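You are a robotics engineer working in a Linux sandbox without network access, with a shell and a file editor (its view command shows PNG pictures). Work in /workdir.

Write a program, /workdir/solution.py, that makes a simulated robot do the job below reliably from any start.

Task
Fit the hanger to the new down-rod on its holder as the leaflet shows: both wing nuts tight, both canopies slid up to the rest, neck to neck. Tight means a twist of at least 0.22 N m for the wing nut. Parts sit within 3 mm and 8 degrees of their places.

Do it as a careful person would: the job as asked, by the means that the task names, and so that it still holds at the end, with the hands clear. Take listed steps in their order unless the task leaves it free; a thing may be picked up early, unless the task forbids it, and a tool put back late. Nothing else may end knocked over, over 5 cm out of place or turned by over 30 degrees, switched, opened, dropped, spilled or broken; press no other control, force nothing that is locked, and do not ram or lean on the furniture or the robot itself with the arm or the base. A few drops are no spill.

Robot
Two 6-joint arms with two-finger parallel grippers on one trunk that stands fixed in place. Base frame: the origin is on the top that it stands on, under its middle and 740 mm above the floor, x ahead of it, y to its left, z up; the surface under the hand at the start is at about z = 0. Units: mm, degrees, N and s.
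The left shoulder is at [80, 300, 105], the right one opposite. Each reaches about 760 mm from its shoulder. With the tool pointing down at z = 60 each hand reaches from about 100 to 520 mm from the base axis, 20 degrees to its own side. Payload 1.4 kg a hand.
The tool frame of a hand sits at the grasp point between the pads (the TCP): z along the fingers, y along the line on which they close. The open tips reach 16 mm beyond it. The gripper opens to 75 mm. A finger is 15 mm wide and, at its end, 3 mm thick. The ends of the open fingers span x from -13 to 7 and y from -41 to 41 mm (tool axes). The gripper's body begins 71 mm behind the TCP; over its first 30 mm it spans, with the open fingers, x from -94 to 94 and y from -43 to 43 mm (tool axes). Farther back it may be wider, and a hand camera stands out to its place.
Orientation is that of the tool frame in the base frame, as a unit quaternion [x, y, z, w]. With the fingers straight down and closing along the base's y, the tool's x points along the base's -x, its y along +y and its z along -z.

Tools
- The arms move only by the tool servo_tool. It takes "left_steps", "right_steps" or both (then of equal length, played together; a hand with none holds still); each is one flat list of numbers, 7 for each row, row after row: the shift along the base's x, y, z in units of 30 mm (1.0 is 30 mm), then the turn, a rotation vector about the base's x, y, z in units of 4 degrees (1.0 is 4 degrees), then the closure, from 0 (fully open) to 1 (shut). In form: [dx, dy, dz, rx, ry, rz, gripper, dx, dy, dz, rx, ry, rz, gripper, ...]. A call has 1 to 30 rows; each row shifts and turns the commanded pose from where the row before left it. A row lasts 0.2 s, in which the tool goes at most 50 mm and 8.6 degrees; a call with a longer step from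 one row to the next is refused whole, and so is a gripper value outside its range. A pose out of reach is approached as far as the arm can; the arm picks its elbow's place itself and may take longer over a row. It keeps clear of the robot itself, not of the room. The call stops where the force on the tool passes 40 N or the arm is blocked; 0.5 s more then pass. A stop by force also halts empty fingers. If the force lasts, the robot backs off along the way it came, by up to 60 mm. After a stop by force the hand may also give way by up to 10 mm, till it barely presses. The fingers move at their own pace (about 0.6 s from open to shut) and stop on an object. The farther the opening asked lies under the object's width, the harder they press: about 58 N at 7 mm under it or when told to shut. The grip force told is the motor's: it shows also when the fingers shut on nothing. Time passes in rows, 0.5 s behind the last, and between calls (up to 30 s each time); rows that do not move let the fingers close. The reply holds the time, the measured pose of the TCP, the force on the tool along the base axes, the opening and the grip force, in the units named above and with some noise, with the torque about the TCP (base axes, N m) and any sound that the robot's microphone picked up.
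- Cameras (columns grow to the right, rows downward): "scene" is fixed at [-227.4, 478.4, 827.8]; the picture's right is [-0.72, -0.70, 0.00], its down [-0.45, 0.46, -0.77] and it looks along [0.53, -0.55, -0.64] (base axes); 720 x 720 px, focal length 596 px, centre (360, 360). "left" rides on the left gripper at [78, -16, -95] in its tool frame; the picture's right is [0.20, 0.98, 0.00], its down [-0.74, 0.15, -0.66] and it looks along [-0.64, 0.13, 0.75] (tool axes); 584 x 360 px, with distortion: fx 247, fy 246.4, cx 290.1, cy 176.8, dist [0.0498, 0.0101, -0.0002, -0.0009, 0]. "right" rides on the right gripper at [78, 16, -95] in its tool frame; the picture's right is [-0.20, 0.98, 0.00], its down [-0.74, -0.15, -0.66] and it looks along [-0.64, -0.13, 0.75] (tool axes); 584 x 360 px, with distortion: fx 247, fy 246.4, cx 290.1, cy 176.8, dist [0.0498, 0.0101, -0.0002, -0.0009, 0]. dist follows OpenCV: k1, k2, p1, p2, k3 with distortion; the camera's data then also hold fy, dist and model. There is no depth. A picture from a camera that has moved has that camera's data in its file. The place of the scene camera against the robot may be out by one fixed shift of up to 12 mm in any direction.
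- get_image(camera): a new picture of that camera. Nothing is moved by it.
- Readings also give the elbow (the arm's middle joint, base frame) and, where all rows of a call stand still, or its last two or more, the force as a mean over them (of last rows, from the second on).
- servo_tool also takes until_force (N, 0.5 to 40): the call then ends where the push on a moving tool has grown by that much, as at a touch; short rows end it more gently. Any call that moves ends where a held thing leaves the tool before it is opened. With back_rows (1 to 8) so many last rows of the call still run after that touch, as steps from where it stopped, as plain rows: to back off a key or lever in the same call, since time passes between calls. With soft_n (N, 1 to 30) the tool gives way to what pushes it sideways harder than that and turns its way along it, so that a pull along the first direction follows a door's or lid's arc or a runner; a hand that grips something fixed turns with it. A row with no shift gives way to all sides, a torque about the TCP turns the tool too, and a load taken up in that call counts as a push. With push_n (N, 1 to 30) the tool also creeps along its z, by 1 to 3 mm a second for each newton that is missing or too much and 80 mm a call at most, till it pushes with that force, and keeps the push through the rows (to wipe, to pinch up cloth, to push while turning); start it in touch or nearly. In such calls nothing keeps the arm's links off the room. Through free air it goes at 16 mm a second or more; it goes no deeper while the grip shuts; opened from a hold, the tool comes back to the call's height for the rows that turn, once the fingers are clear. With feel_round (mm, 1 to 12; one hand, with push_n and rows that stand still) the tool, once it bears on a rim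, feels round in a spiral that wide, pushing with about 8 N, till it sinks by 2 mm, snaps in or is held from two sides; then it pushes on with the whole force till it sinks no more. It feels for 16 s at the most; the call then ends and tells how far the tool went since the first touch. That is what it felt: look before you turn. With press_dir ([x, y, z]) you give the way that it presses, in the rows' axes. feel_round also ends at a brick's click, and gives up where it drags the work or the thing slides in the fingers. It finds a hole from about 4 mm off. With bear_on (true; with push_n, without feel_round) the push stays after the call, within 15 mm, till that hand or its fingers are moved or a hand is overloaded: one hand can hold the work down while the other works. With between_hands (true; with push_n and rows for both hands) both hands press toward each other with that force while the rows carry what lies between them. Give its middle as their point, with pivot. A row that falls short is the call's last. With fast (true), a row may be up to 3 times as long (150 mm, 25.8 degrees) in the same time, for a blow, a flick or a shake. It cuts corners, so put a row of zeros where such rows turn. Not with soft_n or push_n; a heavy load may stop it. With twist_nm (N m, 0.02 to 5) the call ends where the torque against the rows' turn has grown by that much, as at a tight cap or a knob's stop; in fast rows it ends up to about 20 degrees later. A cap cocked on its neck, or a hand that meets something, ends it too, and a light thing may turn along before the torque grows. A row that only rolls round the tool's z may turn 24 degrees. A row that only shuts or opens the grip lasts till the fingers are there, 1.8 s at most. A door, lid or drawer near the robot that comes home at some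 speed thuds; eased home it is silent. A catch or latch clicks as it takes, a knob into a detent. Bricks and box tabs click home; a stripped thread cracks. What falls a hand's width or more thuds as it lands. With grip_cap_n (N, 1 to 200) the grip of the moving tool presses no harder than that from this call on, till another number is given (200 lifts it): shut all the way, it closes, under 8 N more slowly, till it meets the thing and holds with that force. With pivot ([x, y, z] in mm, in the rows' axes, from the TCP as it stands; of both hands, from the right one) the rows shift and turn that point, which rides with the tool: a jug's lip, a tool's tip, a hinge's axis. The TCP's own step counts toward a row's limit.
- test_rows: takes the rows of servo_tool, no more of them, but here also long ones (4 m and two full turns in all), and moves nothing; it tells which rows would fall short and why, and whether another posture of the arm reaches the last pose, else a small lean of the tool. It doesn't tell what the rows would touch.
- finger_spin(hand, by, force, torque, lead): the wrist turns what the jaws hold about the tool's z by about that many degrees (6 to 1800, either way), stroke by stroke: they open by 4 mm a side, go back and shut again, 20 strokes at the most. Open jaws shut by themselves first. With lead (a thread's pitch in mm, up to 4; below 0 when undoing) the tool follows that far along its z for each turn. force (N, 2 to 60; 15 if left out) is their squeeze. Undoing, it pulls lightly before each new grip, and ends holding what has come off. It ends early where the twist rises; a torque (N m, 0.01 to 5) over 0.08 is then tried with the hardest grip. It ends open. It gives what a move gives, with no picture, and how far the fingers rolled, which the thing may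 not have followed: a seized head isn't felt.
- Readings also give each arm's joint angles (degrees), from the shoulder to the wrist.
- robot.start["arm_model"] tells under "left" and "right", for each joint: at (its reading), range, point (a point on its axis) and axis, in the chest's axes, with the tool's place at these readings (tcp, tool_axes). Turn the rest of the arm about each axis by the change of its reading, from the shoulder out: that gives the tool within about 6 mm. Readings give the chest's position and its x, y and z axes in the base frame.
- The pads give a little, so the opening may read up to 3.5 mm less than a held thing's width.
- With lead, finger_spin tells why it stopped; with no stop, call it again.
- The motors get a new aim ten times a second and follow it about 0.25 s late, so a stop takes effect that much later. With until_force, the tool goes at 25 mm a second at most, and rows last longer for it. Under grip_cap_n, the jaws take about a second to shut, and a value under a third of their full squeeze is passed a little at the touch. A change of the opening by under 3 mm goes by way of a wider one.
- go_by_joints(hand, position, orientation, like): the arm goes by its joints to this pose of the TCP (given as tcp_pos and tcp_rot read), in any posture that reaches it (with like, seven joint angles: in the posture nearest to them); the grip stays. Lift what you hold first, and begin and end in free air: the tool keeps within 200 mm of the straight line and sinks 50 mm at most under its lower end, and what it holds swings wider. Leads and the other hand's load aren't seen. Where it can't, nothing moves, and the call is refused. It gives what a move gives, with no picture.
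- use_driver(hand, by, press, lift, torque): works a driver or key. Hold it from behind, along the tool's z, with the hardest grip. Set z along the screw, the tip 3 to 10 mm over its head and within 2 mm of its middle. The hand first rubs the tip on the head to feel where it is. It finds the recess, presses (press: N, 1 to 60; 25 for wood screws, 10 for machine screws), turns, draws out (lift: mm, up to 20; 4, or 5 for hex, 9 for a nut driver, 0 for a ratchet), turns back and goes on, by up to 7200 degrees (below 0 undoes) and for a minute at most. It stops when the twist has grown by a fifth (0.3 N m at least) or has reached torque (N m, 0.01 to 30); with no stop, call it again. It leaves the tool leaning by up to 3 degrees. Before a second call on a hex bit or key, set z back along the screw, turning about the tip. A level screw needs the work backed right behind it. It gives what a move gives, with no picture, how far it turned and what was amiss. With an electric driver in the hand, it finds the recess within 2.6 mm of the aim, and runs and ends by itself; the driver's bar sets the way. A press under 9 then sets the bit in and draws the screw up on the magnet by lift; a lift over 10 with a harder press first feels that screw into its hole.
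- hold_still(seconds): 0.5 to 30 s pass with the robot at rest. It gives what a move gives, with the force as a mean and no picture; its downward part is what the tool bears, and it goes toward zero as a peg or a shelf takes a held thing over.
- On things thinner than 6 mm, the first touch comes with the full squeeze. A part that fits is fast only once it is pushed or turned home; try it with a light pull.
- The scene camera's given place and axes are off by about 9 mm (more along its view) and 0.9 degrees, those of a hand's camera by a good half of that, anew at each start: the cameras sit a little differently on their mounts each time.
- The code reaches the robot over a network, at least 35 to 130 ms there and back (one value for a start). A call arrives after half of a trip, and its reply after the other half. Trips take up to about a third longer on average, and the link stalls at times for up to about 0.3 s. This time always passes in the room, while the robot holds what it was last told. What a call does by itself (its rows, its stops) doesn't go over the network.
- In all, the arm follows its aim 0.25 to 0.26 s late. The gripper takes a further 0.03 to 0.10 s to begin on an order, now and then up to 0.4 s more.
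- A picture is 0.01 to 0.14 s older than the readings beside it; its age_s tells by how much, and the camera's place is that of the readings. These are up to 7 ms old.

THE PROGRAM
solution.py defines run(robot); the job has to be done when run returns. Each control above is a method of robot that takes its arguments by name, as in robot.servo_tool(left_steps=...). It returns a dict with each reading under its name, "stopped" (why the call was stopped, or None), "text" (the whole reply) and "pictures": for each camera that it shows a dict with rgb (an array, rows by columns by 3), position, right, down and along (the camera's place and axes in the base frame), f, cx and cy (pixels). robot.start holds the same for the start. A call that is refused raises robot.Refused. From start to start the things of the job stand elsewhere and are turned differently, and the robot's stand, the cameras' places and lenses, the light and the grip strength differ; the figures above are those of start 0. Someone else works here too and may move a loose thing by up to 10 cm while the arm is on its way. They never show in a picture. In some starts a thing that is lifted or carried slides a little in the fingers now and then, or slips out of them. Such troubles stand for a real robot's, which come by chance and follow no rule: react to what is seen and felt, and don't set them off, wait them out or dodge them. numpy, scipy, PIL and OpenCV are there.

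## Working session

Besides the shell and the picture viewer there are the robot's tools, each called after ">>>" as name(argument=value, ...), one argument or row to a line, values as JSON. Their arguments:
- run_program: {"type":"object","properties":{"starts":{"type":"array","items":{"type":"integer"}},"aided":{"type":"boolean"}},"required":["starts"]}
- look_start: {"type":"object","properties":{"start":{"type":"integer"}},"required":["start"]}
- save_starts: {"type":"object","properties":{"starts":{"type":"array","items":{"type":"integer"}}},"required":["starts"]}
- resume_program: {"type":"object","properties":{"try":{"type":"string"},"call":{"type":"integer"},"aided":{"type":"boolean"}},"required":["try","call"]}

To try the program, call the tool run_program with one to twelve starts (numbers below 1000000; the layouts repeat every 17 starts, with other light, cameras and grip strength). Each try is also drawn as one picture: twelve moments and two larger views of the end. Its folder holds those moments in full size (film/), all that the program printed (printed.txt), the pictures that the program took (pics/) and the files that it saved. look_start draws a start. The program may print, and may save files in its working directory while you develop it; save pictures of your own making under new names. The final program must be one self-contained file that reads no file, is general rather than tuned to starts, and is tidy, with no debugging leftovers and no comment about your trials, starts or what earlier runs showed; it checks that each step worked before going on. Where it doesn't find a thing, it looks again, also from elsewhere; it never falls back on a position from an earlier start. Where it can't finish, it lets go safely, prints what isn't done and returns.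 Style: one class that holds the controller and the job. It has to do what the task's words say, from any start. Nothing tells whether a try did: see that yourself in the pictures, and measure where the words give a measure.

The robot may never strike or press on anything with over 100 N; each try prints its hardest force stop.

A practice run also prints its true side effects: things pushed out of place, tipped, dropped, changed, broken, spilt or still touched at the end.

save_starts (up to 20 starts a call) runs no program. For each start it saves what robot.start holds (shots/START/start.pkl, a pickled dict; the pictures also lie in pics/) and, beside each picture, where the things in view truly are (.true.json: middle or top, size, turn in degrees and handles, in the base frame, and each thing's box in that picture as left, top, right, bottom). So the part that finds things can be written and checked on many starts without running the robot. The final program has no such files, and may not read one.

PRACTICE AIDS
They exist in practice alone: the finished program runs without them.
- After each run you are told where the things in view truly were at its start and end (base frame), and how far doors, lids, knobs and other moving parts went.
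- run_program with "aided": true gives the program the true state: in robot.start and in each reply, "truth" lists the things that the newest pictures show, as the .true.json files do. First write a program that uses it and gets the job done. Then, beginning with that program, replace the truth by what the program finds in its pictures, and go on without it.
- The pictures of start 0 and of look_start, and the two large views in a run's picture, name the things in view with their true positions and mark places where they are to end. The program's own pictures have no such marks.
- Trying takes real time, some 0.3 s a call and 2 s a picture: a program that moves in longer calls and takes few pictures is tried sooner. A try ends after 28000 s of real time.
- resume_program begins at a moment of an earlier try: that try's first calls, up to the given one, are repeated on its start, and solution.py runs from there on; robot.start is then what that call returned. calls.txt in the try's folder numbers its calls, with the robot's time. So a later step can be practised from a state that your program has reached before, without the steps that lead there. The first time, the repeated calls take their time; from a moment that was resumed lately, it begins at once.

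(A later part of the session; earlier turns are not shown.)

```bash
            costs = costs.reshape(len(goals), -1) + own.costs
            goal, hold = np.unravel_index(costs.argmin(), costs.shape)
            if costs.min() < (best.cost if best else np.inf):
                best = Record(arm=arm, thing=thing, target=target, cost=costs.min(), hold=own.holds[hold], width=width,
                              lead=own.leads[hold], goal=goals[goal], aside=np.zeros(3), awkward=False)
        return best

    def staging_plan(self, thing, grasps, targets, solids, limit):
        """A plan to lay the thing down where it can be taken anew for the targets, at a cost under the limit."""
        kind, best, found = thing.kind, None, 0
        rest = kind.rests[kind is CANOPY]
        for spot in self.free_spots(thing)[:6]:
            for yaw in range(0, 1 if kind.turns > 2 and kind is not CANOPY else 360, 30):
                frame = pose(spot, turn(Z, yaw)) @ rest
                if distances(solids["left"], apply(frame, kind.corners[::5])).min() < 8:
                    continue
                anew = {hand: self.holds_for(arm, thing, frame, solids[hand]) for hand, arm in self.arms.items()}
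                second = self.best_plan(thing, anew, targets, solids)
                if second and second.cost < limit:
                    first = self.best_plan(thing, grasps, [on_mat([frame])], solids)
                    if first and max(first.cost, second.cost) < limit:
                        found += 1
                        first.cost += second.cost
                        best = first if best is None or first.cost < best.cost else best
            if found > 2 or best and best.cost < 6:
                break
        return best

    def rescue_plan(self, thing, grasps, solids):
        """A plan to bring the thing to a roomy spot, turned towards lying flat as far as the hand can."""
        kind, axes, best = thing.kind, thing.frame[:3, :3], None
        up = np.sign(axes[2, 2]) * Z if kind.flips else Z
        righting = turn_of(turn_onto(axes[:, 2], up)) * all(kind is not other for other in (CANOPY, ROD, BOLT))
        spots = self.free_spots(thing)[:3]
        for left in np.arange(0, np.linalg.norm(righting) + 5, 10) if len(spots) else ():
            leaning = turn(righting, 1 - left / max(np.linalg.norm(righting), 1)) @ axes
            rest = pose((0, 0, 1.5 - (kind.corners @ leaning[2]).min()), leaning)
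            frames = [pose(spot, turn(Z, yaw)) @ rest for spot in spots for yaw in range(0, 360, 20)]
            plan = self.best_plan(thing, grasps, [on_mat(frames, False)], solids)
            if plan and (best is None or plan.cost + left / 5 < best.cost):
                best, plan.cost, plan.awkward = plan, plan.cost + left / 5, True
        return best

    def options(self, things):
        for thing in things:
            solids = {hand: self.obstacles(arm, [thing], planning=True) for hand, arm in self.arms.items()}
            yield thing, {hand: self.holds_for(arm, thing, thing.frame, solids[hand]) for hand, arm in self.arms.items()}, solids

    def choose(self, things, targets, straight=True):
        """Which of the things to take and how: straight to a target if that is easy, else to a better place."""
        options = list(self.options(things))
        plans = [self.best_plan(thing, grasps, targets, solids) for thing, grasps, solids in options if straight]
        direct = cheapest(plans)
        if direct and (direct.cost < 7 or direct.thing.moves):
            return direct
        options.sort(key=lambda option: min(np.min(own.costs, initial=99) for own in option[1].values()))
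        for thing, grasps, solids in options:
            if any(len(own.holds) for own in grasps.values()):
                staging = self.staging_plan(thing, grasps, targets, solids, direct.cost - 1 if direct else np.inf)
                if staging:
                    return staging
        return direct or cheapest(self.rescue_plan(
            thing, {hand: self.awkward_holds_for(arm, thing, solids[hand]) for hand, arm in self.arms.items()}, solids)
            for thing, _, solids in options)

    def look_from(self, arm, tool):
        """Go to a tool pose and look; the view also tells what is known to stand in it, apart from the wood."""
        self.travel(arm, tool)
        view = self.look(arm)
        links = [arm_solids(link_frames(self.root(own), self.posture(own))) for own in (arm, self.other(arm))]
        solids = np.concatenate([ROOM_SOLIDS, moved(ROBOT_SOLIDS, self.stand()), links[0][:2], links[1]])
        view.screens = joined(solid_mesh(solids), *[placed(thing.kind.mesh, thing.frame) for thing in self.fitted if thing])
        view.screens.materials[:] = OTHER
        return view

    def try_look(self, arm, tool):
        """The view from a tool pose in a list, which is empty where the arm does not get there."""
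        try:
            return [self.look_from(arm, tool)]
        except Trouble as trouble:  
            self.say("no look", trouble)  #dev
            self.setbacks += 1
            if self.setbacks > 30:
                raise
            return []

    def anchor(self, arm):
        """Learn the arm's errors from views of the wooden fixtures from several sides."""
        edges = BENCH_MESH.edges[BENCH_MESH.edges[..., 2].min(1) > 1]
        lengths = np.linalg.norm(edges[:, 1] - edges[:, 0], axis=1)
        edges = edges[self.chance.choice(len(edges), 300, p=lengths / lengths.sum())]
        marks = edges[:, 0] + self.chance.uniform(size=(300, 1)) * (edges[:, 1] - edges[:, 0]) + Z
        self.set_jaws(arm, 0)
        view, views, tried = self.picture(arm), [], []
        for _ in range(10):
            tool, _ = self.best_lookout(arm, view, marks, np.ones(len(marks)), tried)
            for view in [] if tool is None else self.try_look(arm, tool):
                tried.append(view.camera[:3, 2])
                views += [view] * view.anchored
            if len(views) == 3:
                return views
        raise Trouble("the holder is not seen")

    def survey(self, spots, views=(), times=2.0):
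        """Take pictures till each spot has been seen so many times, as far as the arms can."""
        views, needs = list(views), np.full(len(spots), times)
        for view in views:
            needs -= self.sights(view.arm, view, view.camera[None], spots)[0]
        reaches = {hand: np.linalg.norm(spots - self.root(arm)[:3, 3], axis=1) for hand, arm in self.arms.items()}
        for arm in self.arms.values():
            own = (reaches[arm.name] < 700) & (reaches[arm.name] <= reaches[self.other(arm).name])
            view = None
            while (own * needs).max() > 0.3 and len(views) < 40:
                if view is None:
                    self.park(self.other(arm))
                    self.set_jaws(arm, 0)
                    view = self.picture(arm)
                tool, gain = self.best_lookout(arm, view, spots, own * needs)
                if gain < min(7, len(spots) / 20):
                    break
                for view in self.try_look(arm, tool):
                    views.append(view)
                    needs -= self.sights(arm, view, view.camera[None], spots)[0]
        return views

    def close_views(self, point, count=2):
        """Pictures of a point from nearby and from different sides, by the nearer arm if it can."""
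        views = []
        for arm in sorted(self.arms.values(), key=lambda arm: np.linalg.norm(self.root(arm)[:3, 3] - point)):
            while len(views) < count:
                self.park(self.other(arm))
                tools = next(self.lookouts(arm, point, 140, 260, [unit(point - view.camera[:3, 3]) for view in views]), None)
                if tools is None:
                    break
                arm.closure = 1.0
                views += self.try_look(arm, tools[0])
        return views

    def add_part(self, stock, kind, found, views):
        """Enter a part that was found, unless a known one lies there or it has been sought there in vain before."""
        place = found.frame[:3, 3]
        taken = any(distances(moved(thing.kind.solids, thing.frame), place[None]).min() < 3 * (thing.kind is kind) - 1
                    or thing.kind is kind and np.linalg.norm(thing.frame[:3, 3] - place) < 8 for thing in self.things)
        if taken or sum(missed is kind and np.linalg.norm(at - place) < 8 for missed, at in self.misses) > 1:
            return
        if kind is BOLT:
            found.frame = find_flats(views_on(views, kind, found.frame, self.scenery()), found.frame, self.scenery(), 1)
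        spread = spread_of(2, 2, 2, 4, 4, 4) if found.leaning else spread_of(2, 2, 0.6, 0.6, 0.6, 4)
        spread[3:] *= min(1, 30 / kind.radius)
        if kind is ROD:
            spread = widened(spread, seen_from(found.frame, spread_of(0, 0, 0, 4, 0, 0)))
        self.things.append(thing_of(kind, found.frame, spread))
        cross_out(stock, self.things[-1])
        self.say("found", kind.name, found.frame[:3, 3], found.share, found.leaning)  #dev

    def find_parts(self, kind, views=()):
        """Search till all parts are known or one of this kind is, first around the place where one was lost."""
        solids = np.r_[BENCH_SOLIDS[BENCH_SOLIDS[:, 2] > 25], moved(ROBOT_SOLIDS, self.stand()), UNDER_SHELF]
        spots = SPOTS[distances(solids, SPOTS).min(0) > 8]
        apart = 0 * spots[:, 0] if self.last_seen is None else np.linalg.norm((spots - self.last_seen)[:, :2], axis=1)
        for radius in (2000, 2000) if self.last_seen is None else (125, 260, 2000):
            self.searching = any(map(self.lacking, KINDS))
            if self.searching:
                self.take_stock(self.survey(spots[apart < radius], views), spots[apart < radius])
                views = ()
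        if any(map(self.lacking, KINDS)):
            self.misses = []
        self.searching, self.last_seen = False, None

    def refine(self, arm, thing, view, leeways=(0.0, 2.5), least=0.33):
        """Improve a resting thing's pose from the arm's newest view; False where it is not seen there."""
        if thing is not self.watched:
            self.watch(thing)
        slopes = -self.camera_slopes(arm, thing.frame[:3, 3])
        slopes[:, WATCHED] = np.eye(6)
        around, before, best = self.scenery([thing]), thing.frame, None
        for leeway in leeways:
            doubt = self.doubt.copy()
            doubt[WATCHED, WATCHED] += spread_of(leeway, leeway, 0.3 * leeway, leeway, leeway, 3 * leeway) ** 2
            spread = root_of(slopes @ doubt @ slopes.T + VIEW_NOISE ** 2)
            found = locate([view], thing.kind, thing.frame, spread, around)
            self.last = found  #dev
            if found.support > 6 and found.share > (best[0].share + 0.15 if best else least * thing.kind.contrast):
                best = found, slopes, spread, doubt
            if found.share > 0.62 * thing.kind.contrast:
                break
        if best:
            self.absorb(*best)
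            thing.frame = unspun(thing.kind, thing.frame, before)
            view.camera = self.tool(arm) @ arm.mount
        return best is not None

    def refine_grip(self, arm, view):
        """Measure how the load lies in the fingers, which it may have slid between; False where it is not seen."""
        load, kind = arm.load, arm.load.thing.kind
        fingers = finger_mesh(arm.width)
        around = joined(fingers, box(-900, 900, -900, 900, 300, 301, OTHER))
        close = Record(rgb=view.rgb, lens=view.lens, camera=arm.mount, hidden=None, fields={})
        band = np.zeros(view.rgb.shape[:2], np.uint8)
        band[int(project(close, [[-5, -40, -60], [-5, 40, -60]])[:, 1].min()) - 12:] = 1
        for pixel in outline(close, fingers, np.eye(4), placed(kind.mesh, load.grip), spacing=1).pixels:
            cv2.circle(band, tuple(pixel.round().astype(int).tolist()), 1, 1, -1)
        close.hidden = band
        found = locate([close], kind, load.taken, load.doubt, around)
        self.fits = [found]  #dev
        for scale in (1, 2.5):
            if found.share < 0.85 * load.share / scale ** 0.5:
                slid = locate([close], kind, load.taken, widened(load.doubt, scale * SLIDE), around)
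                self.fits.append(slid)  #dev
                if slid.support > 1.1 * found.support + 4 and slid.share > found.share + 0.08:
                    found, load.taken, load.doubt = slid, slid.frame, widened(slid.spread, GRIP_DOUBT)
        if found.share < 0.25 * kind.contrast:
            return False
        load.grip, load.spread = unspun(kind, found.frame, load.grip), found.spread
        load.share = max(found.share, 0.9 * load.share)
        self.carry_along(arm, self.tool(arm))
        return True

    def grasp(self, plan):
        """Close in on the plan's part by sight and take hold of it; False where it lies too differently for the plan."""
        arm, thing, kind = plan.arm, plan.thing, plan.thing.kind
        opening = plan.width + kind.slack
        self.park(self.other(arm))
        arm.closure = 1 - opening / OPEN
        self.travel(arm, backed(thing.frame @ plan.hold, 40, plan.lead))
        for distance in (min(kind.radius / 3 + 7, 18), 0):
            view = self.look(arm)
            if not self.refine(arm, thing, view):
                self.misses.append((kind, thing.frame[:3, 3]))
                raise Missing(thing)
            if kind is BOLT:
                thing.frame = find_flats([view], thing.frame, self.scenery([thing]))
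            tool = thing.frame @ plan.hold
            if not self.can_reach(arm, tool, opening, thing, 3 + thing.replans):
                thing.replans += 1
                return False
            if distance:
                self.hover(arm, backed(tool, distance, plan.lead))
        self.glide(arm, backed(tool, 3, plan.lead))
        self.glide(arm, shifted(tool, -1.3 * Z * (kind is STRAP or kind is WASHER)), speed=2.5, still=1)
        self.shut(arm, min(kind.force, 20) if plan.awkward else kind.force)
        if not self.may_hold(arm, plan.width if not plan.awkward else 0) or arm.width > opening - 2:
            raise Missing(thing)
        grip = inverse(self.tool(arm)) @ thing.frame
        grip[1, 3] = inverse(plan.hold)[1, 3]
        self.watch(None)
        arm.load = Record(thing=thing, grip=grip, taken=grip, spread=GRIP_DOUBT, share=0.95 * kind.contrast,
                          doubt=widened(GRIP_DOUBT, plan.awkward * spread_of(2, 1, 2, 10, 10, 10)), width=arm.width)
        return True

    @staticmethod
    def may_hold(arm, width):
        """Whether the opening allows for a thing of this width; the pads give, so a thin one does not show."""
        return width < 4 or max(width - 7, 0.8) < arm.width < width + 3

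    def check_load(self, arm):
        """Look at the load and measure how it lies in the fingers."""
        view = self.look(arm)
        if not (self.may_hold(arm, arm.load.width) and self.refine_grip(arm, view)):
            raise Trouble(f"the {arm.load.thing.kind.name} has slipped")
        return view

    def let_go(self, arm, frame, spread, opening):
        """Open the fingers on a load that rests at this frame, draw back and look whether it does."""
        thing = arm.load.thing
        self.set_jaws(arm, opening)
        thing.frame, thing.spread, arm.load = frame, spread, None
        self.hover(arm, backed(self.tool(arm), 40), speed=8)
        view = self.look(arm)
        if not self.refine(arm, thing, view):
            raise Missing(thing)
        return view

    def put_down(self, plan):
        arm, thing, goal = plan.arm, plan.thing, plan.goal
        self.travel(arm, shifted(goal, 18 * Z) @ inverse(arm.load.grip))
        self.refine_grip(arm, self.look(arm))
        tool = shifted(goal, -0.7 * Z) @ inverse(arm.load.grip)
        if plan.awkward:
            tool = goal @ plan.hold
            goal = tool @ arm.load.grip
        balls = gripper_balls(arm.name, plan.width + thing.kind.slack)
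        tool = shifted(tool, Z * max(0, -1 - (apply(tool, balls[:, :3])[:, 2] - balls[:, 3]).min()))
        self.glide(arm, tool, speed=3, still=2)
        thing.moves += 1
        self.let_go(arm, nearest_rest(thing.kind, goal), spread_of(2, 2, 0.3, 2, 2, 5), arm.width + thing.kind.slack)

    def measure_carriers(self, arm, view, way):
        """Find how the bolts stand in their pockets or, for what goes along it, how the rod lies."""
        for thing, play in [(self.rod, ROD_PLAY)] if way is Y else [(bolt, BOLT_PLAY) for bolt in self.bolts if bolt]:
            thing.spread = widened(thing.spread * 0.5, play)
            self.watch(thing)
            self.refine(arm, thing, view, leeways=(0.0,), least=0.4)
        self.watch(None)

    def peck(self, plan, attempt, view):
        """Aim the next try a little differently."""
        way, (along, across, twist) = plan.target.way, PECKS[attempt % len(PECKS)]
        sight = unit(np.cross(way, np.cross(plan.target.marks.mean(0) - view.camera[:3, 3], way)))
        plan.aside = along * sight + across * np.cross(way, sight)
        if plan.thing.kind is BOLT:
            plan.goal = turned(plan.goal, turn(Z, twist - PECKS[max(attempt - 1, 0) % len(PECKS), 2]))

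    def engage(self, plan, pushes, enough):
        """Start the load onto its place by light tries, till a picture shows it centred and deep enough."""
        arm, thing, target = plan.arm, plan.thing, plan.target
        self.travel(arm, self.tool_for(plan, -target.approach))
        for attempt in range(len(PECKS)):
            view = self.check_load(arm)
            self.measure_carriers(arm, view, target.way)
            if not self.can_reach(arm, self.tool_for(plan, target.entry), arm.width + 3, thing, 6):
                raise Trouble(f"the {thing.kind.name} lies badly in the fingers")
            self.peck(plan, attempt, view)
            self.hover(arm, self.tool_for(plan, -4.5))
            self.check_load(arm)
            for push in pushes:
                self.glide(arm, self.tool_for(plan, push), speed=2.0, still=2)
                depth, off = self.progress(plan, push)
                self.say("push", push, "depth", depth, "off", off)  #dev
                if depth < push - 1.9:
                    break
            else:
                self.check_load(arm)
                depth, off = self.progress(plan, push)
                self.say("try", attempt, "depth", depth, "off", off)  #dev
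                if depth > enough and off < 3.2:
                    return
            self.hover(arm, self.tool_for(plan, -13), speed=4)
            if attempt % 5 == 4 and not self.fitted[2] and any(self.bolts):
                self.check_bolts(arm)
        raise Trouble(f"the {thing.kind.name} does not go onto its place")

    def check_bolts(self, arm):
        """Look from higher up whether the bolts, which nothing holds yet, still stand in their pockets."""
        tool = self.tool(arm)
        self.hover(arm, shifted(tool, 20 * Z))
        view = self.check_load(arm)
        for bolt in filter(None, self.bolts):
            found = locate([view], BOLT, bolt.frame, widened(BOLT_PLAY, 2 * VIEW_NOISE), self.scenery([bolt]))
            if found.total > 15 and found.share < 0.25:
                raise Missing(bolt)
        self.hover(arm, tool)

    def slide_home(self, plan, depth):
        """Carry the load on from this depth in stages, easing back and trying anew where it sticks, and let go of it."""
        arm, thing, target, way, jams = plan.arm, plan.thing, plan.target, plan.target.way, 0
        end = target.entry + (2.5 if way is Y else 1)
        while depth < end:
            depth = min(depth + (8 if way is Y else 5), end)
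            self.glide(arm, self.tool_for(plan, depth), speed=2.5, still=1)
            reached, off = self.progress(plan, depth)
            self.say("down", depth, reached, off)  #dev
            if reached < min(depth, target.entry) - 2.8 or off > 3.5 + 2 * (way is Y):
                if reached > target.entry - 5 and way is not Y:
                    break
                jams += 1
                if jams > len(PECKS):
                    raise Trouble(f"the {thing.kind.name} jams")
                depth, plan.aside = min(reached, depth) - 2.5, np.zeros(3)
                self.glide(arm, self.tool_for(plan, depth), still=3)
                self.peck(plan, jams - 1, self.check_load(arm))
                plan.aside *= 0.7
        self.refine_grip(arm, self.look(arm))
        self.say("home", target.entry, *self.progress(plan, depth))  #dev
        home = self.lined_up(plan.goal, target, target.entry)
        if way is Y:
            thing.hanging, home = True, shifted(home, -Z)
        return self.let_go(arm, home, spread_of(0.6, 0.6, 0.4, 1, 1, 1.5) if way is not Y else spread_of(1, 1.5, 0.6, 4, 1, 2),
                           arm.width + thing.kind.slack)

    def push_canopy(self, thing, target):
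        """Take a canopy that hangs on the rod anew and slide it home."""
        left = (target.frames[0] - thing.frame)[1, 3]
        start, plans = shifted(target.frames[0], -left * Y), []
        for arm in self.arms.values():
            solids = self.obstacles(arm, [thing], planning=True)
            way = target_of(target.frames, way=Y, approach=left / 2, care=0, any_way_round=False)
            plans.append(self.plan(arm, thing, self.holds_for(arm, thing, start, solids), way, solids))
        plan = cheapest(plans)
        if plan is None:
            raise Trouble("the canopy cannot be reached on the rod")
        plan.target, thing.frame = target, unspun(CANOPY, thing.frame, start)
        self.say("PLAN push", plan.arm.name, plan.cost, plan.width, left)  #dev
        if self.grasp(plan):
            self.slide_home(plan, target.entry - left)

    def stroke(self, arm, axis, start, angle, **options):
        """Turn the hand clockwise about the upright axis, from the tool pose start, following the thread."""
        angles = np.linspace(0, angle, int(abs(angle) / 7.8) + 2)[1:]
        tools = [shifted(turned(start, turn(Z, -part), axis), -LEAD * part / 360 * Z) for part in angles]
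        return self.follow(arm, joints_for(self.root(arm), np.array(tools)), **options)

    def start_nut(self, plan):
        """Set the nut on its bolt's end and give it a first turn under a light push."""
        arm, nut = plan.arm, plan.thing
        self.engage(plan, (3,), 1.25)
        plan.axis = apply(self.bolts[plan.target.bolts[0]].frame, 21 * Z)
        plan.last_yaw, plan.frictions = heading(plan.goal[:3, 0]) - plan.target.sweep, [0.1]
        start, plan.hold = self.tool_for(plan, 3), inverse(arm.load.grip)
        self.stroke(arm, plan.axis, start, plan.target.sweep, still=1, twist_nm=0.3)
        self.refine_grip(arm, self.look(arm))
        arm.load, nut.plan = None, plan
        nut.frame = pose((*plan.axis[:2], min(nut.frame[2, 3], BOLT_TOP + 7.5)), turn(Z, heading(nut.frame[:3, 0])))

    def tighten(self, plan, snug=False):
        """Turn the nut by quarter turns, held in turn by its hub and its wings' ends, till the twist is reached."""
        arm, nut, least, unseen = plan.arm, plan.thing, min(plan.target.sweep - 90, 45), 0

        def room():
            return least + (heading(nut.frame[:3, 0]) - plan.last_yaw - least) % 90

        def now():
            return wrap(heading((self.tool(arm) @ inverse(plan.hold))[:3, 0]) - plan.last_yaw - 60) + 60

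        def twist():
            return self.reply[arm.name + "_torque"][2] - np.median(plan.frictions)

        for count in range(70):
            self.set_jaws(arm, 50)
            if self.stroke(arm, plan.axis, self.nut_grip(plan, now()), now() - room() - 2, still=2):
                self.trim(arm)
            nut.spread = spread_of(0.4, 0.4, 0.4, 1, 1, 8)
            self.watch(nut)
            unseen = 0 if self.refine(arm, nut, self.look(arm), leeways=(0.0, 1.0), least=0.4) else unseen + 1
            angle, height = room(), nut.frame[2, 3]
            self.say("nut", count, unseen, nut.frame[:3, 3], angle)  #dev
            if abs(angle - now()) > 4:
                self.glide(arm, self.nut_grip(plan, angle))
            self.shut(arm, NUT.force)
            if arm.width < 10 and unseen:
                raise Missing(nut)
            start = shifted(self.nut_grip(plan, angle), -Z * (height > NUT_HEIGHT + 6.5) * min(1 + count / 5, 3))
            if not snug and self.stroke(arm, plan.axis, start, angle, twist_nm=0.22):
                plan.frictions.append(self.reply[arm.name + "_torque"][2])
            firm = 0
            for _ in range(45):
                if firm == 2 or now() < 4:
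                    break
                self.stroke(arm, plan.axis, self.nut_grip(plan, now()), 4, still=2)
                firm = firm + 1 if twist() > TIGHT else 0
                self.say("twist", now(), twist(), arm.width)  #dev
            nut.frame = shifted(turned(nut.frame, turn(Z, now() - angle)), -LEAD * (angle - now()) / 360 * Z)
            snug = twist() > 0.13
            if firm == 2:
                self.set_jaws(arm, 50)
                self.watch(None)
                self.hover(arm, shifted(self.tool(arm), 35 * Z), speed=8)
                if height > NUT_HEIGHT + 2.5:
                    raise Trouble("the wing nut binds on its thread")
                return
        raise Trouble("the wing nut does not come tight")

    def retighten(self, nut):
        plan, arm = nut.plan, nut.plan.arm
        self.park(self.other(arm))
        arm.closure = 1 - 50 / OPEN
        self.travel(arm, shifted(self.nut_grip(plan, 60), 35 * Z))
        self.look(arm)
        self.glide(arm, self.nut_grip(plan, 60))
        self.tighten(plan, snug=nut.frame[2, 3] < NUT_HEIGHT + 1)

    def pick_up(self, plan):
        """Grasp the plan's part and lift it, right off the bolts if it is stuck on them; False where a new plan is needed."""
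        arm, thing = plan.arm, plan.thing
        self.say("PLAN", thing.kind.name, arm.name, plan.cost, plan.target.entry, plan.awkward, plan.width, plan.lead, plan.goal[:3, 3], plan.target.sweep)  #dev
        if not self.grasp(plan):
            return False
        if plan.awkward:
            self.hover(arm, backed(self.tool(arm), 40, plan.lead), speed=4)
            self.refine_grip(arm, self.look(arm))
        else:
            self.lift_clear(arm, 25)
            self.check_load(arm)
        return True

    def lift_clear(self, arm, least):
        """Raise the load by this much, and above the bolts' ends if it is around or beside them."""
        corners = apply(self.tool(arm) @ arm.load.grip, arm.load.thing.kind.corners)
        near = np.linalg.norm(corners[:, None, :2] - [[0, 0], [0, -PITCH]], axis=2).min() < 15
        self.hover(arm, shifted(self.tool(arm), max(least, near * (BOLT_TOP + 15 - corners[:, 2].min())) * Z))

    def move_aside(self, things, targets):
        plan = self.choose(things, targets, straight=False)
        if plan is None:
            raise Trouble(f"the {things[0].kind.name} cannot be moved out of the way")
        if self.pick_up(plan):
            self.put_down(plan)

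    def advance(self, number):
        """Do the next thing that this step of the leaflet needs; the part, once it is fitted."""
        kind, targets = STEPS[number].kind, STEPS[number].targets
        loose = [thing for thing in self.things if not self.is_fitted(thing)]
        own = [thing for thing in loose if thing.kind is kind]
        for thing in own:
            if thing.plan:
                self.retighten(thing)
                return thing
            if thing.hanging:
                if (targets[0].frames[0] - thing.frame)[1, 3] < 1.5:
                    return thing
                return self.push_canopy(thing, targets[0])
        in_the_way = [thing for thing in loose if thing.kind is CANOPY and (kind is ROD or kind is CANOPY and len(own) > 1)
                      and distances(ROD_ROOM, thing.frame[None, :3, 3]).min() < 42]
        if in_the_way:
            return self.move_aside(in_the_way, STEPS[-2].targets)
        plan = self.choose(own, targets)
        if plan is None:
            raise Trouble(f"no {kind.name} can be taken to its place")
        if not self.pick_up(plan):
            return None
        if not plan.target.entry:
            return self.put_down(plan)
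        if kind is NUT:
            self.start_nut(plan)
            self.tighten(plan)
            return plan.thing
        try:
            self.engage(plan, (2.5, 5.5), 3.3)
            view = self.slide_home(plan, 5.5)
        except Trouble:
            if plan.arm.load and kind is CANOPY:
                self.glide(plan.arm, self.tool_for(plan, -plan.target.approach), speed=4)
            raise
        if kind is not CANOPY and plan.thing.frame[2, 3] < plan.goal[2, 3] + 2.5:
            self.fitted[number] = plan.thing
            self.measure_carriers(plan.arm, view, -Z)
            return plan.thing

#del fit_part

    def lose(self, thing):
        """Forget where a part is."""
        self.watch(None)
        self.things = [other for other in self.things if other is not thing]
        self.fitted = [None if other is thing else other for other in self.fitted]
        self.last_seen, self.searching = thing.frame[:3, 3], True

    def lay_aside(self, arm):
        """Put the load down wherever there is room for it, lying flat if the hand can."""
        thing = arm.load.thing
        self.lift_clear(arm, 5)
        none = Record(holds=[])
        grasp = Record(holds=inverse(arm.load.grip)[None], widths=np.array([arm.width]), leads=Z[None], costs=np.zeros(1))
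        solids = self.obstacles(arm)
        frames = [pose(spot, turn(Z, yaw)) @ thing.kind.rests[thing.kind is CANOPY]
                  for spot in self.free_spots(thing)[:3] for yaw in range(0, 360, 30)]
        plan = (self.plan(arm, thing, grasp, on_mat(frames), solids)
                or self.rescue_plan(thing, {arm.name: grasp, self.other(arm).name: none}, {arm.name: solids}))
        if plan is None:
            raise Trouble(f"there is no room to put the {thing.kind.name} down")
        self.put_down(plan)

    def free_hand(self, arm):
        """Bring the hand into free air and empty it."""
        if arm.load:
            self.set_jaws(arm, 0)
            view = self.look(arm)
            thin = arm.load.width < 4
            if self.refine_grip(arm, view) and (thin or arm.width > 0.8) or not thin and arm.width > 1.5:
                arm.load.width = arm.width
                return self.lay_aside(arm)
            self.lose(arm.load.thing)
            arm.load = None
        if clearance(self.root(arm), self.posture(arm), self.balls(arm), self.obstacles(arm))[0] < 12:
            if arm.width > 1:
                self.set_jaws(arm, max(arm.width + 4 * (arm.closure == 1), OPEN * (1 - arm.closure)))
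            self.hover(arm, backed(self.tool(arm), 30))

#del recover do_step

    def look_over_holder(self, number):
        """After a part was lost near the holder: see whether it fell into its place, and whether the bolts still stand."""
        step = STEPS[number]
        goal = step.targets[0].frames[0]
        views = self.close_views(goal[:3, 3])
        for bolt in filter(None, self.bolts) if not self.fitted[2] else ():
            found = locate(views, BOLT, bolt.frame, widened(BOLT_PLAY, 2 * VIEW_NOISE), self.scenery([bolt]), 1)
            if found.total > 15 and found.share < 0.25:
                self.lose(bolt)
        if self.lacking(step.kind) and views and all(self.fitted[:number]):
            frames, spread = [goal], spread_of(0.8, 0.8, 0.6, 0.5, 0.5, 1)
            if step.kind is BOLT:
                frames = [find_flats(views, goal, self.scenery(), 1)]
            if step.kind is CANOPY:
                frames = [shifted(goal, -left * Y - Z) for left in np.arange(0, goal[1, 3] - ROD_END + 20, 16)]
                spread = spread_of(1, 6, 1, 4, 1, 3)
            found = max((locate(views, step.kind, frame, spread, self.scenery(), 1) for frame in frames),
                        key=lambda found: found.share)
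            self.say("landed?", found.share, found.total, found.frame[:3, 3])  #dev
            if found.share > 0.5 * step.kind.contrast ** 0.5 and step.kind is not NUT:
                self.things.append(thing_of(step.kind, found.frame, widened(found.spread, 3 * VIEW_NOISE)))
                self.things[-1].hanging = step.kind is CANOPY
                self.fitted[number] = None if step.kind is CANOPY else self.things[-1]

    def work(self):
        """Take the leaflet's steps in their order, setting right whatever goes wrong on the way."""
        tries = np.zeros(len(STEPS), int)
        while not all(self.fitted):
            number = [thing is None for thing in self.fitted].index(True)
            tries[number] += 1
            if tries[number] > 14:
                raise Trouble(f"{STEPS[number].name} could not be fitted")
            try:
                self.checkpoint(STEPS[number].name)  #dev
                for arm in self.arms.values():
                    if arm.load or self.upset:
                        self.free_hand(arm)
                self.upset = False
                if self.last_seen is not None and distances(WORKROOM, self.last_seen[None])[0, 0] < 10 < self.last_seen[2] - 25:
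                    self.look_over_holder(number)
                    if self.fitted[number] or not all(self.fitted[:number]):
                        self.find_parts(STEPS[number].kind)
                        continue
                self.find_parts(STEPS[number].kind)
                thing = self.advance(number)
                if thing and thing.kind is NUT and number == 10:
                    self.retighten(self.fitted[9])
                self.fitted[number] = thing
            except Trouble as trouble:
                self.say("TROUBLE", type(trouble).__name__, trouble.args[0].kind.name if isinstance(trouble, Missing) else trouble)  #dev
                self.troubles += 1  #dev
                if self.troubles > self.patience: raise  #dev
                self.upset = True
                if isinstance(trouble, Missing):
                    self.lose(trouble.args[0])

    def get_ready(self):
        """Learn where the robot, its cameras and the parts are."""
        share = self.find_stand()
        self.calibrate()
        if share < 0.55:
            for arm in self.arms.values():
                self.park(arm)
            self.find_stand()
        views = []
        for arm in list(self.arms.values())[::-1]:
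            self.park(self.other(arm))
            views += self.anchor(arm)
        self.find_parts(BOLT, views)

#after kind_of
def thing_of(kind, frame, spread):
    """A part as it is known to lie, with what has been done to it."""
    return Record(kind=kind, frame=frame, spread=spread, moves=0, replans=0, hanging=False, plan=None)


def unspun(kind, frame, like):
    """The frame of a round part, turned about its bore to be as near as can be to the other frame."""
    if kind.turns <= 6:
        return frame
    return pose(frame[:3, 3], turn_onto(like[:3, 2], frame[:3, 2]) @ like[:3, :3])


def nearest_rest(kind, frame):
    """How a part that is let go at this frame is likely to come to lie on the mat."""
    rests = np.concatenate([rest @ kind.symmetries for rest in kind.rests])
    rest = rests[(rests[:, 2, :3] @ frame[2, :3]).argmax()]
    return pose((*frame[:2, 3], rest[2, 3]), turn_onto(frame[:3, :3] @ rest[2, :3], Z) @ frame[:3, :3])


def target_of(frames, entry=0.0, marks=((0, 0, 0),), bolts=(), way=-Z, approach=18.0, sweep=0, care=1.0,
              any_way_round=True):
    """Where a part goes: it meets its place entry before home, going along way; marks are the mouths of its bores."""
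    return Record(frames=frames, entry=entry, marks=np.array(marks, float), bolts=bolts, way=way, approach=approach,
                  sweep=sweep, care=care, any_way_round=any_way_round)


def on_mat(frames, any_way_round=True):
    return target_of(frames, care=0, any_way_round=any_way_round)

#after visits
def cheapest(plans):
    return min(filter(None, plans), key=lambda plan: plan.cost, default=None)
E
python - <<'E'
def sub(old,new,path='/workdir/src/e_job.py'):
    s=open(path).read(); assert old in s,old[:60]; open(path,'w').write(s.replace(old,new,1))
sub('WORKROOM = block(-45, 45, -420, 30, 0, 100)','WORKROOM = block(-45, 45, -420, 30, 0, 130)\nROD_ROOM = block(-42, 42, -425, REST_END, 0, 100)')
sub('self.searching, self.last_seen, self.misses = True, None, []','self.searching, self.last_seen, self.misses, self.upset, self.setbacks = True, None, [], False, 0')
sub('given_mount=inverse(reading) @ camera_of(robot.start["pictures"][hand]), mount=None)','given_mount=inverse(reading) @ camera_of(robot.start["pictures"][hand]), mount=None,\n                lens=lens_of(robot.start["pictures"][hand]))')
sub('except Trouble as trouble:  \n','except Trouble as trouble:\n')
sub('def find_parts(self, kind, views=()):\n        """Search till all parts are known or one of this kind is, first','def find_parts(self, views=()):\n        """Search till all parts are known, first')
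s=open('/workdir/src/e_job.py').read().replace('self.find_parts(STEPS[number].kind)','self.find_parts()').replace('self.find_parts(BOLT, views)','self.find_parts(views)'); open('/workdir/src/e_job.py','w').write(s)
sub('if self.lacking(kind) <= sum(found.share > 0.5','if self.lacking(kind) <= sum(found.share > 0.5')
sub("s.keep(view[-1])","s.keep(view)",'/workdir/probe.py')
sub("s.robot=Counter(robot,int(n)); s.resumed=True","s.robot=Counter(robot,int(n)); s.resumed=True; s.upgrade()",'/workdir/probe.py')
sub("    def say(s,*a):","""    def upgrade(s):
        if 'fitted' not in s.__dict__:
            done=[t for t in s.things if t.done]; s.fitted=[None]*13
            for k,st in enumerate(STEPS):
                c=[t for t in done if t.kind is st.kind]
                if c: s.fitted[k]=min(c,key=lambda t:np.linalg.norm(t.frame[:3,3]-st.targets[0].frames[0][:3,3])); done=[t for t in done if t is not s.fitted[k]]
            for t in s.things: t.moves=t.replans=0; t.hanging=False; t.plan=getattr(t,'plan',None)
            s.misses,s.upset,s.setbacks,s.last_seen=[],False,0,None; s.__dict__.pop('bolts'); s.__dict__.pop('rod')
            for a in s.arms.values(): a.expected=a.reading; a.trimming=.5; a.lens=lens_of(s.robot.get_image(camera=a.name)['pictures'][a.name])
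    def trim(s,arm):
        root=ROOTS[arm.name]; unit_sag=gravity_torques(arm.joints,[(6,1.0,arm.load.grip[:3,3] if arm.load else np.zeros(3))])
        with open('sag.txt','a') as f: print(json.dumps([s.robot.n,arm.name,arm.load.thing.kind.name if arm.load else '',difference(arm.reading,arm.expected).round(2).tolist(),(arm.joints-joints_for(root,arm.expected)).round(3).tolist(),unit_sag.round(3).tolist(),arm.way.tolist()]),file=f)
        super().trim(arm)
    def say(s,*a):""",'/workdir/probe.py')
open('/workdir/drive.py','w').write('''import sys; sys.path.insert(0,'/workdir')
from probe import *
import traceback
def run(robot):
    s=Dev(robot); k=start_no(); s.troubles=0; s.patience=6
    try:
        if not s.resumed:
            s.get_ready(); s.say('stand',s.errors[:3]+np.r_[origin(k)[:2],0])
        s.work()
        for a in s.arms.values(): s.park(a)
        s.say('END')
    except Exception: s.say(traceback.format_exc())
    print('fitted',sum(map(bool,s.fitted)),'troubles',s.troubles)
''')
s=open('/workdir/an/plantest.py').read()
a=s.index("    for name,kind,targets in STEPS:")
s=s[:a]+'''    for n,st in enumerate(STEPS):
        kind,targets=st.kind,st.targets
        c=[t for t in s.things if t.kind is kind and not s.is_fitted(t)]
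        if not c: out.append(kind.name+' ?'); continue
        for m in range(4):
            t1=time.time(); p=s.choose(c,targets); dt=f'({time.time()-t1:.0f}s)'*(time.time()-t1>8)
            if p is None: out.append(kind.name.upper()+' NONE'+dt); s.fitted[n]=c[0]; c[0].frame=targets[0].frames[0]; break
            stg=not p.target.entry
            tag=f'{kind.name[-4:]} {p.arm.name[0]}{p.cost:.1f}'+('>' if stg else '')+('' if stg or p.target is targets[0] else '*')+dt
            if p.awkward:
                T=p.thing.frame@p.hold; tag+=f'[AWK w{p.width} tilt{angle_between(T[:3,2],-Z):.0f} lean{np.degrees(np.arcsin(T[2,1])):.0f} lead{p.lead[0]:.1f} left{angle_between(p.goal[:3,2],Z):.0f}]'
            if stg or p.cost>4 or dt: out.append(tag)
            if stg: p.thing.moves+=1; p.thing.frame=nearest_rest(kind,p.goal)
            else: s.fitted[n]=p.thing; p.thing.frame=p.goal if kind is not CANOPY else targets[0].frames[0]; break
    print(k,'|'.join(out),round(time.time()-t0,1),flush=True)
'''
s=s.replace("out.append(Record(kind=t.kind,frame=f,spread=spread_of(2,2,.7,.5,.5,2),done=False,staged=False))","out.append(thing_of(t.kind,f,spread_of(2,2,.7,.5,.5,2)))")
open('/workdir/an/plantest.py','w').write(s)
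E
python build.py; cd an; (timeout 550 python plantest.py 3 9 10 12 > ../tmp/p1.txt 2>&1 &) ; timeout 550 python plantest.py 5 6 15 2; sleep 5; cat ../tmp/p1.txt
```

```text
new trim
new hover
new can_reach
new awkward_holds_for
new sight_costs
new rescue_plan
new options
new try_look
new may_hold
new peck
new check_bolts
new pick_up
new lift_clear
new move_aside
new advance
new free_hand
new look_over_holder
new work
new thing_of
new unspun
new nearest_rest
new on_mat
new cheapest
5 REEL NONE|nopy r3.8> 20.5
6 rod r4.1|WING NUT NONE|nopy l3.1> 18.0
15 bolt l5.4|REEL NONE|STRAP NONE| nut l4.5>(8s)| nut l3.6>|nopy r1.4> 28.1
2 bolt r5.3|STRAP NONE| nut r15.4>(45s)[AWK w38.6 tilt18 lean-3 lead0.0 left70]| nut l6.0>(47s)[AWK w38.6 tilt24 lean1 lead0.0 left30]|nopy r1.4>|nopy r5.3 102.8
3  nut l0.7>[AWK w3.6 tilt30 lean-9 lead0.0 left0]|nopy r1.7>|nopy r2.2>[AWK w3.0 tilt37 lean36 lead0.0 left58] 20.1
9  nut l0.1>[AWK w38.6 tilt27 lean-5 lead0.0 left0]|nopy r1.7>|CANOPY NONE 18.3
10  nut r0.2>[AWK w3.6 tilt39 lean-2 lead0.0 left0]|nopy r1.3>|nopy r6.4>|nopy r5.9* 16.4
12 reel l1.1>[AWK w40.0 tilt45 lean-8 lead0.3 left0]| nut l5.0*|nopy r1.4> 13.8
```

```bash
cd /workdir && ls && wc -l src/*.py *.py
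```

```text
__pycache__
an
build.py
dev.py
drive.py
fake.py
kin.py
lib.py
nutx.py
pics
probe.py
resume.txt
runs
setm.py
shots
sol_stack.py
solution.py
src
start0
tmp
vis.py
   227 src/a_geometry.py
   378 src/b_models.py
   325 src/c_vision.py
   232 src/c_w_finding.py
   171 src/d_planning.py
  1209 src/e_job.py
     6 build.py
    29 dev.py
    13 drive.py
    18 fake.py
    43 kin.py
  2552 lib.py
    55 nutx.py
    75 probe.py
    30 setm.py
    32 sol_stack.py
    40 solution.py
    15 vis.py
  5450 total
```

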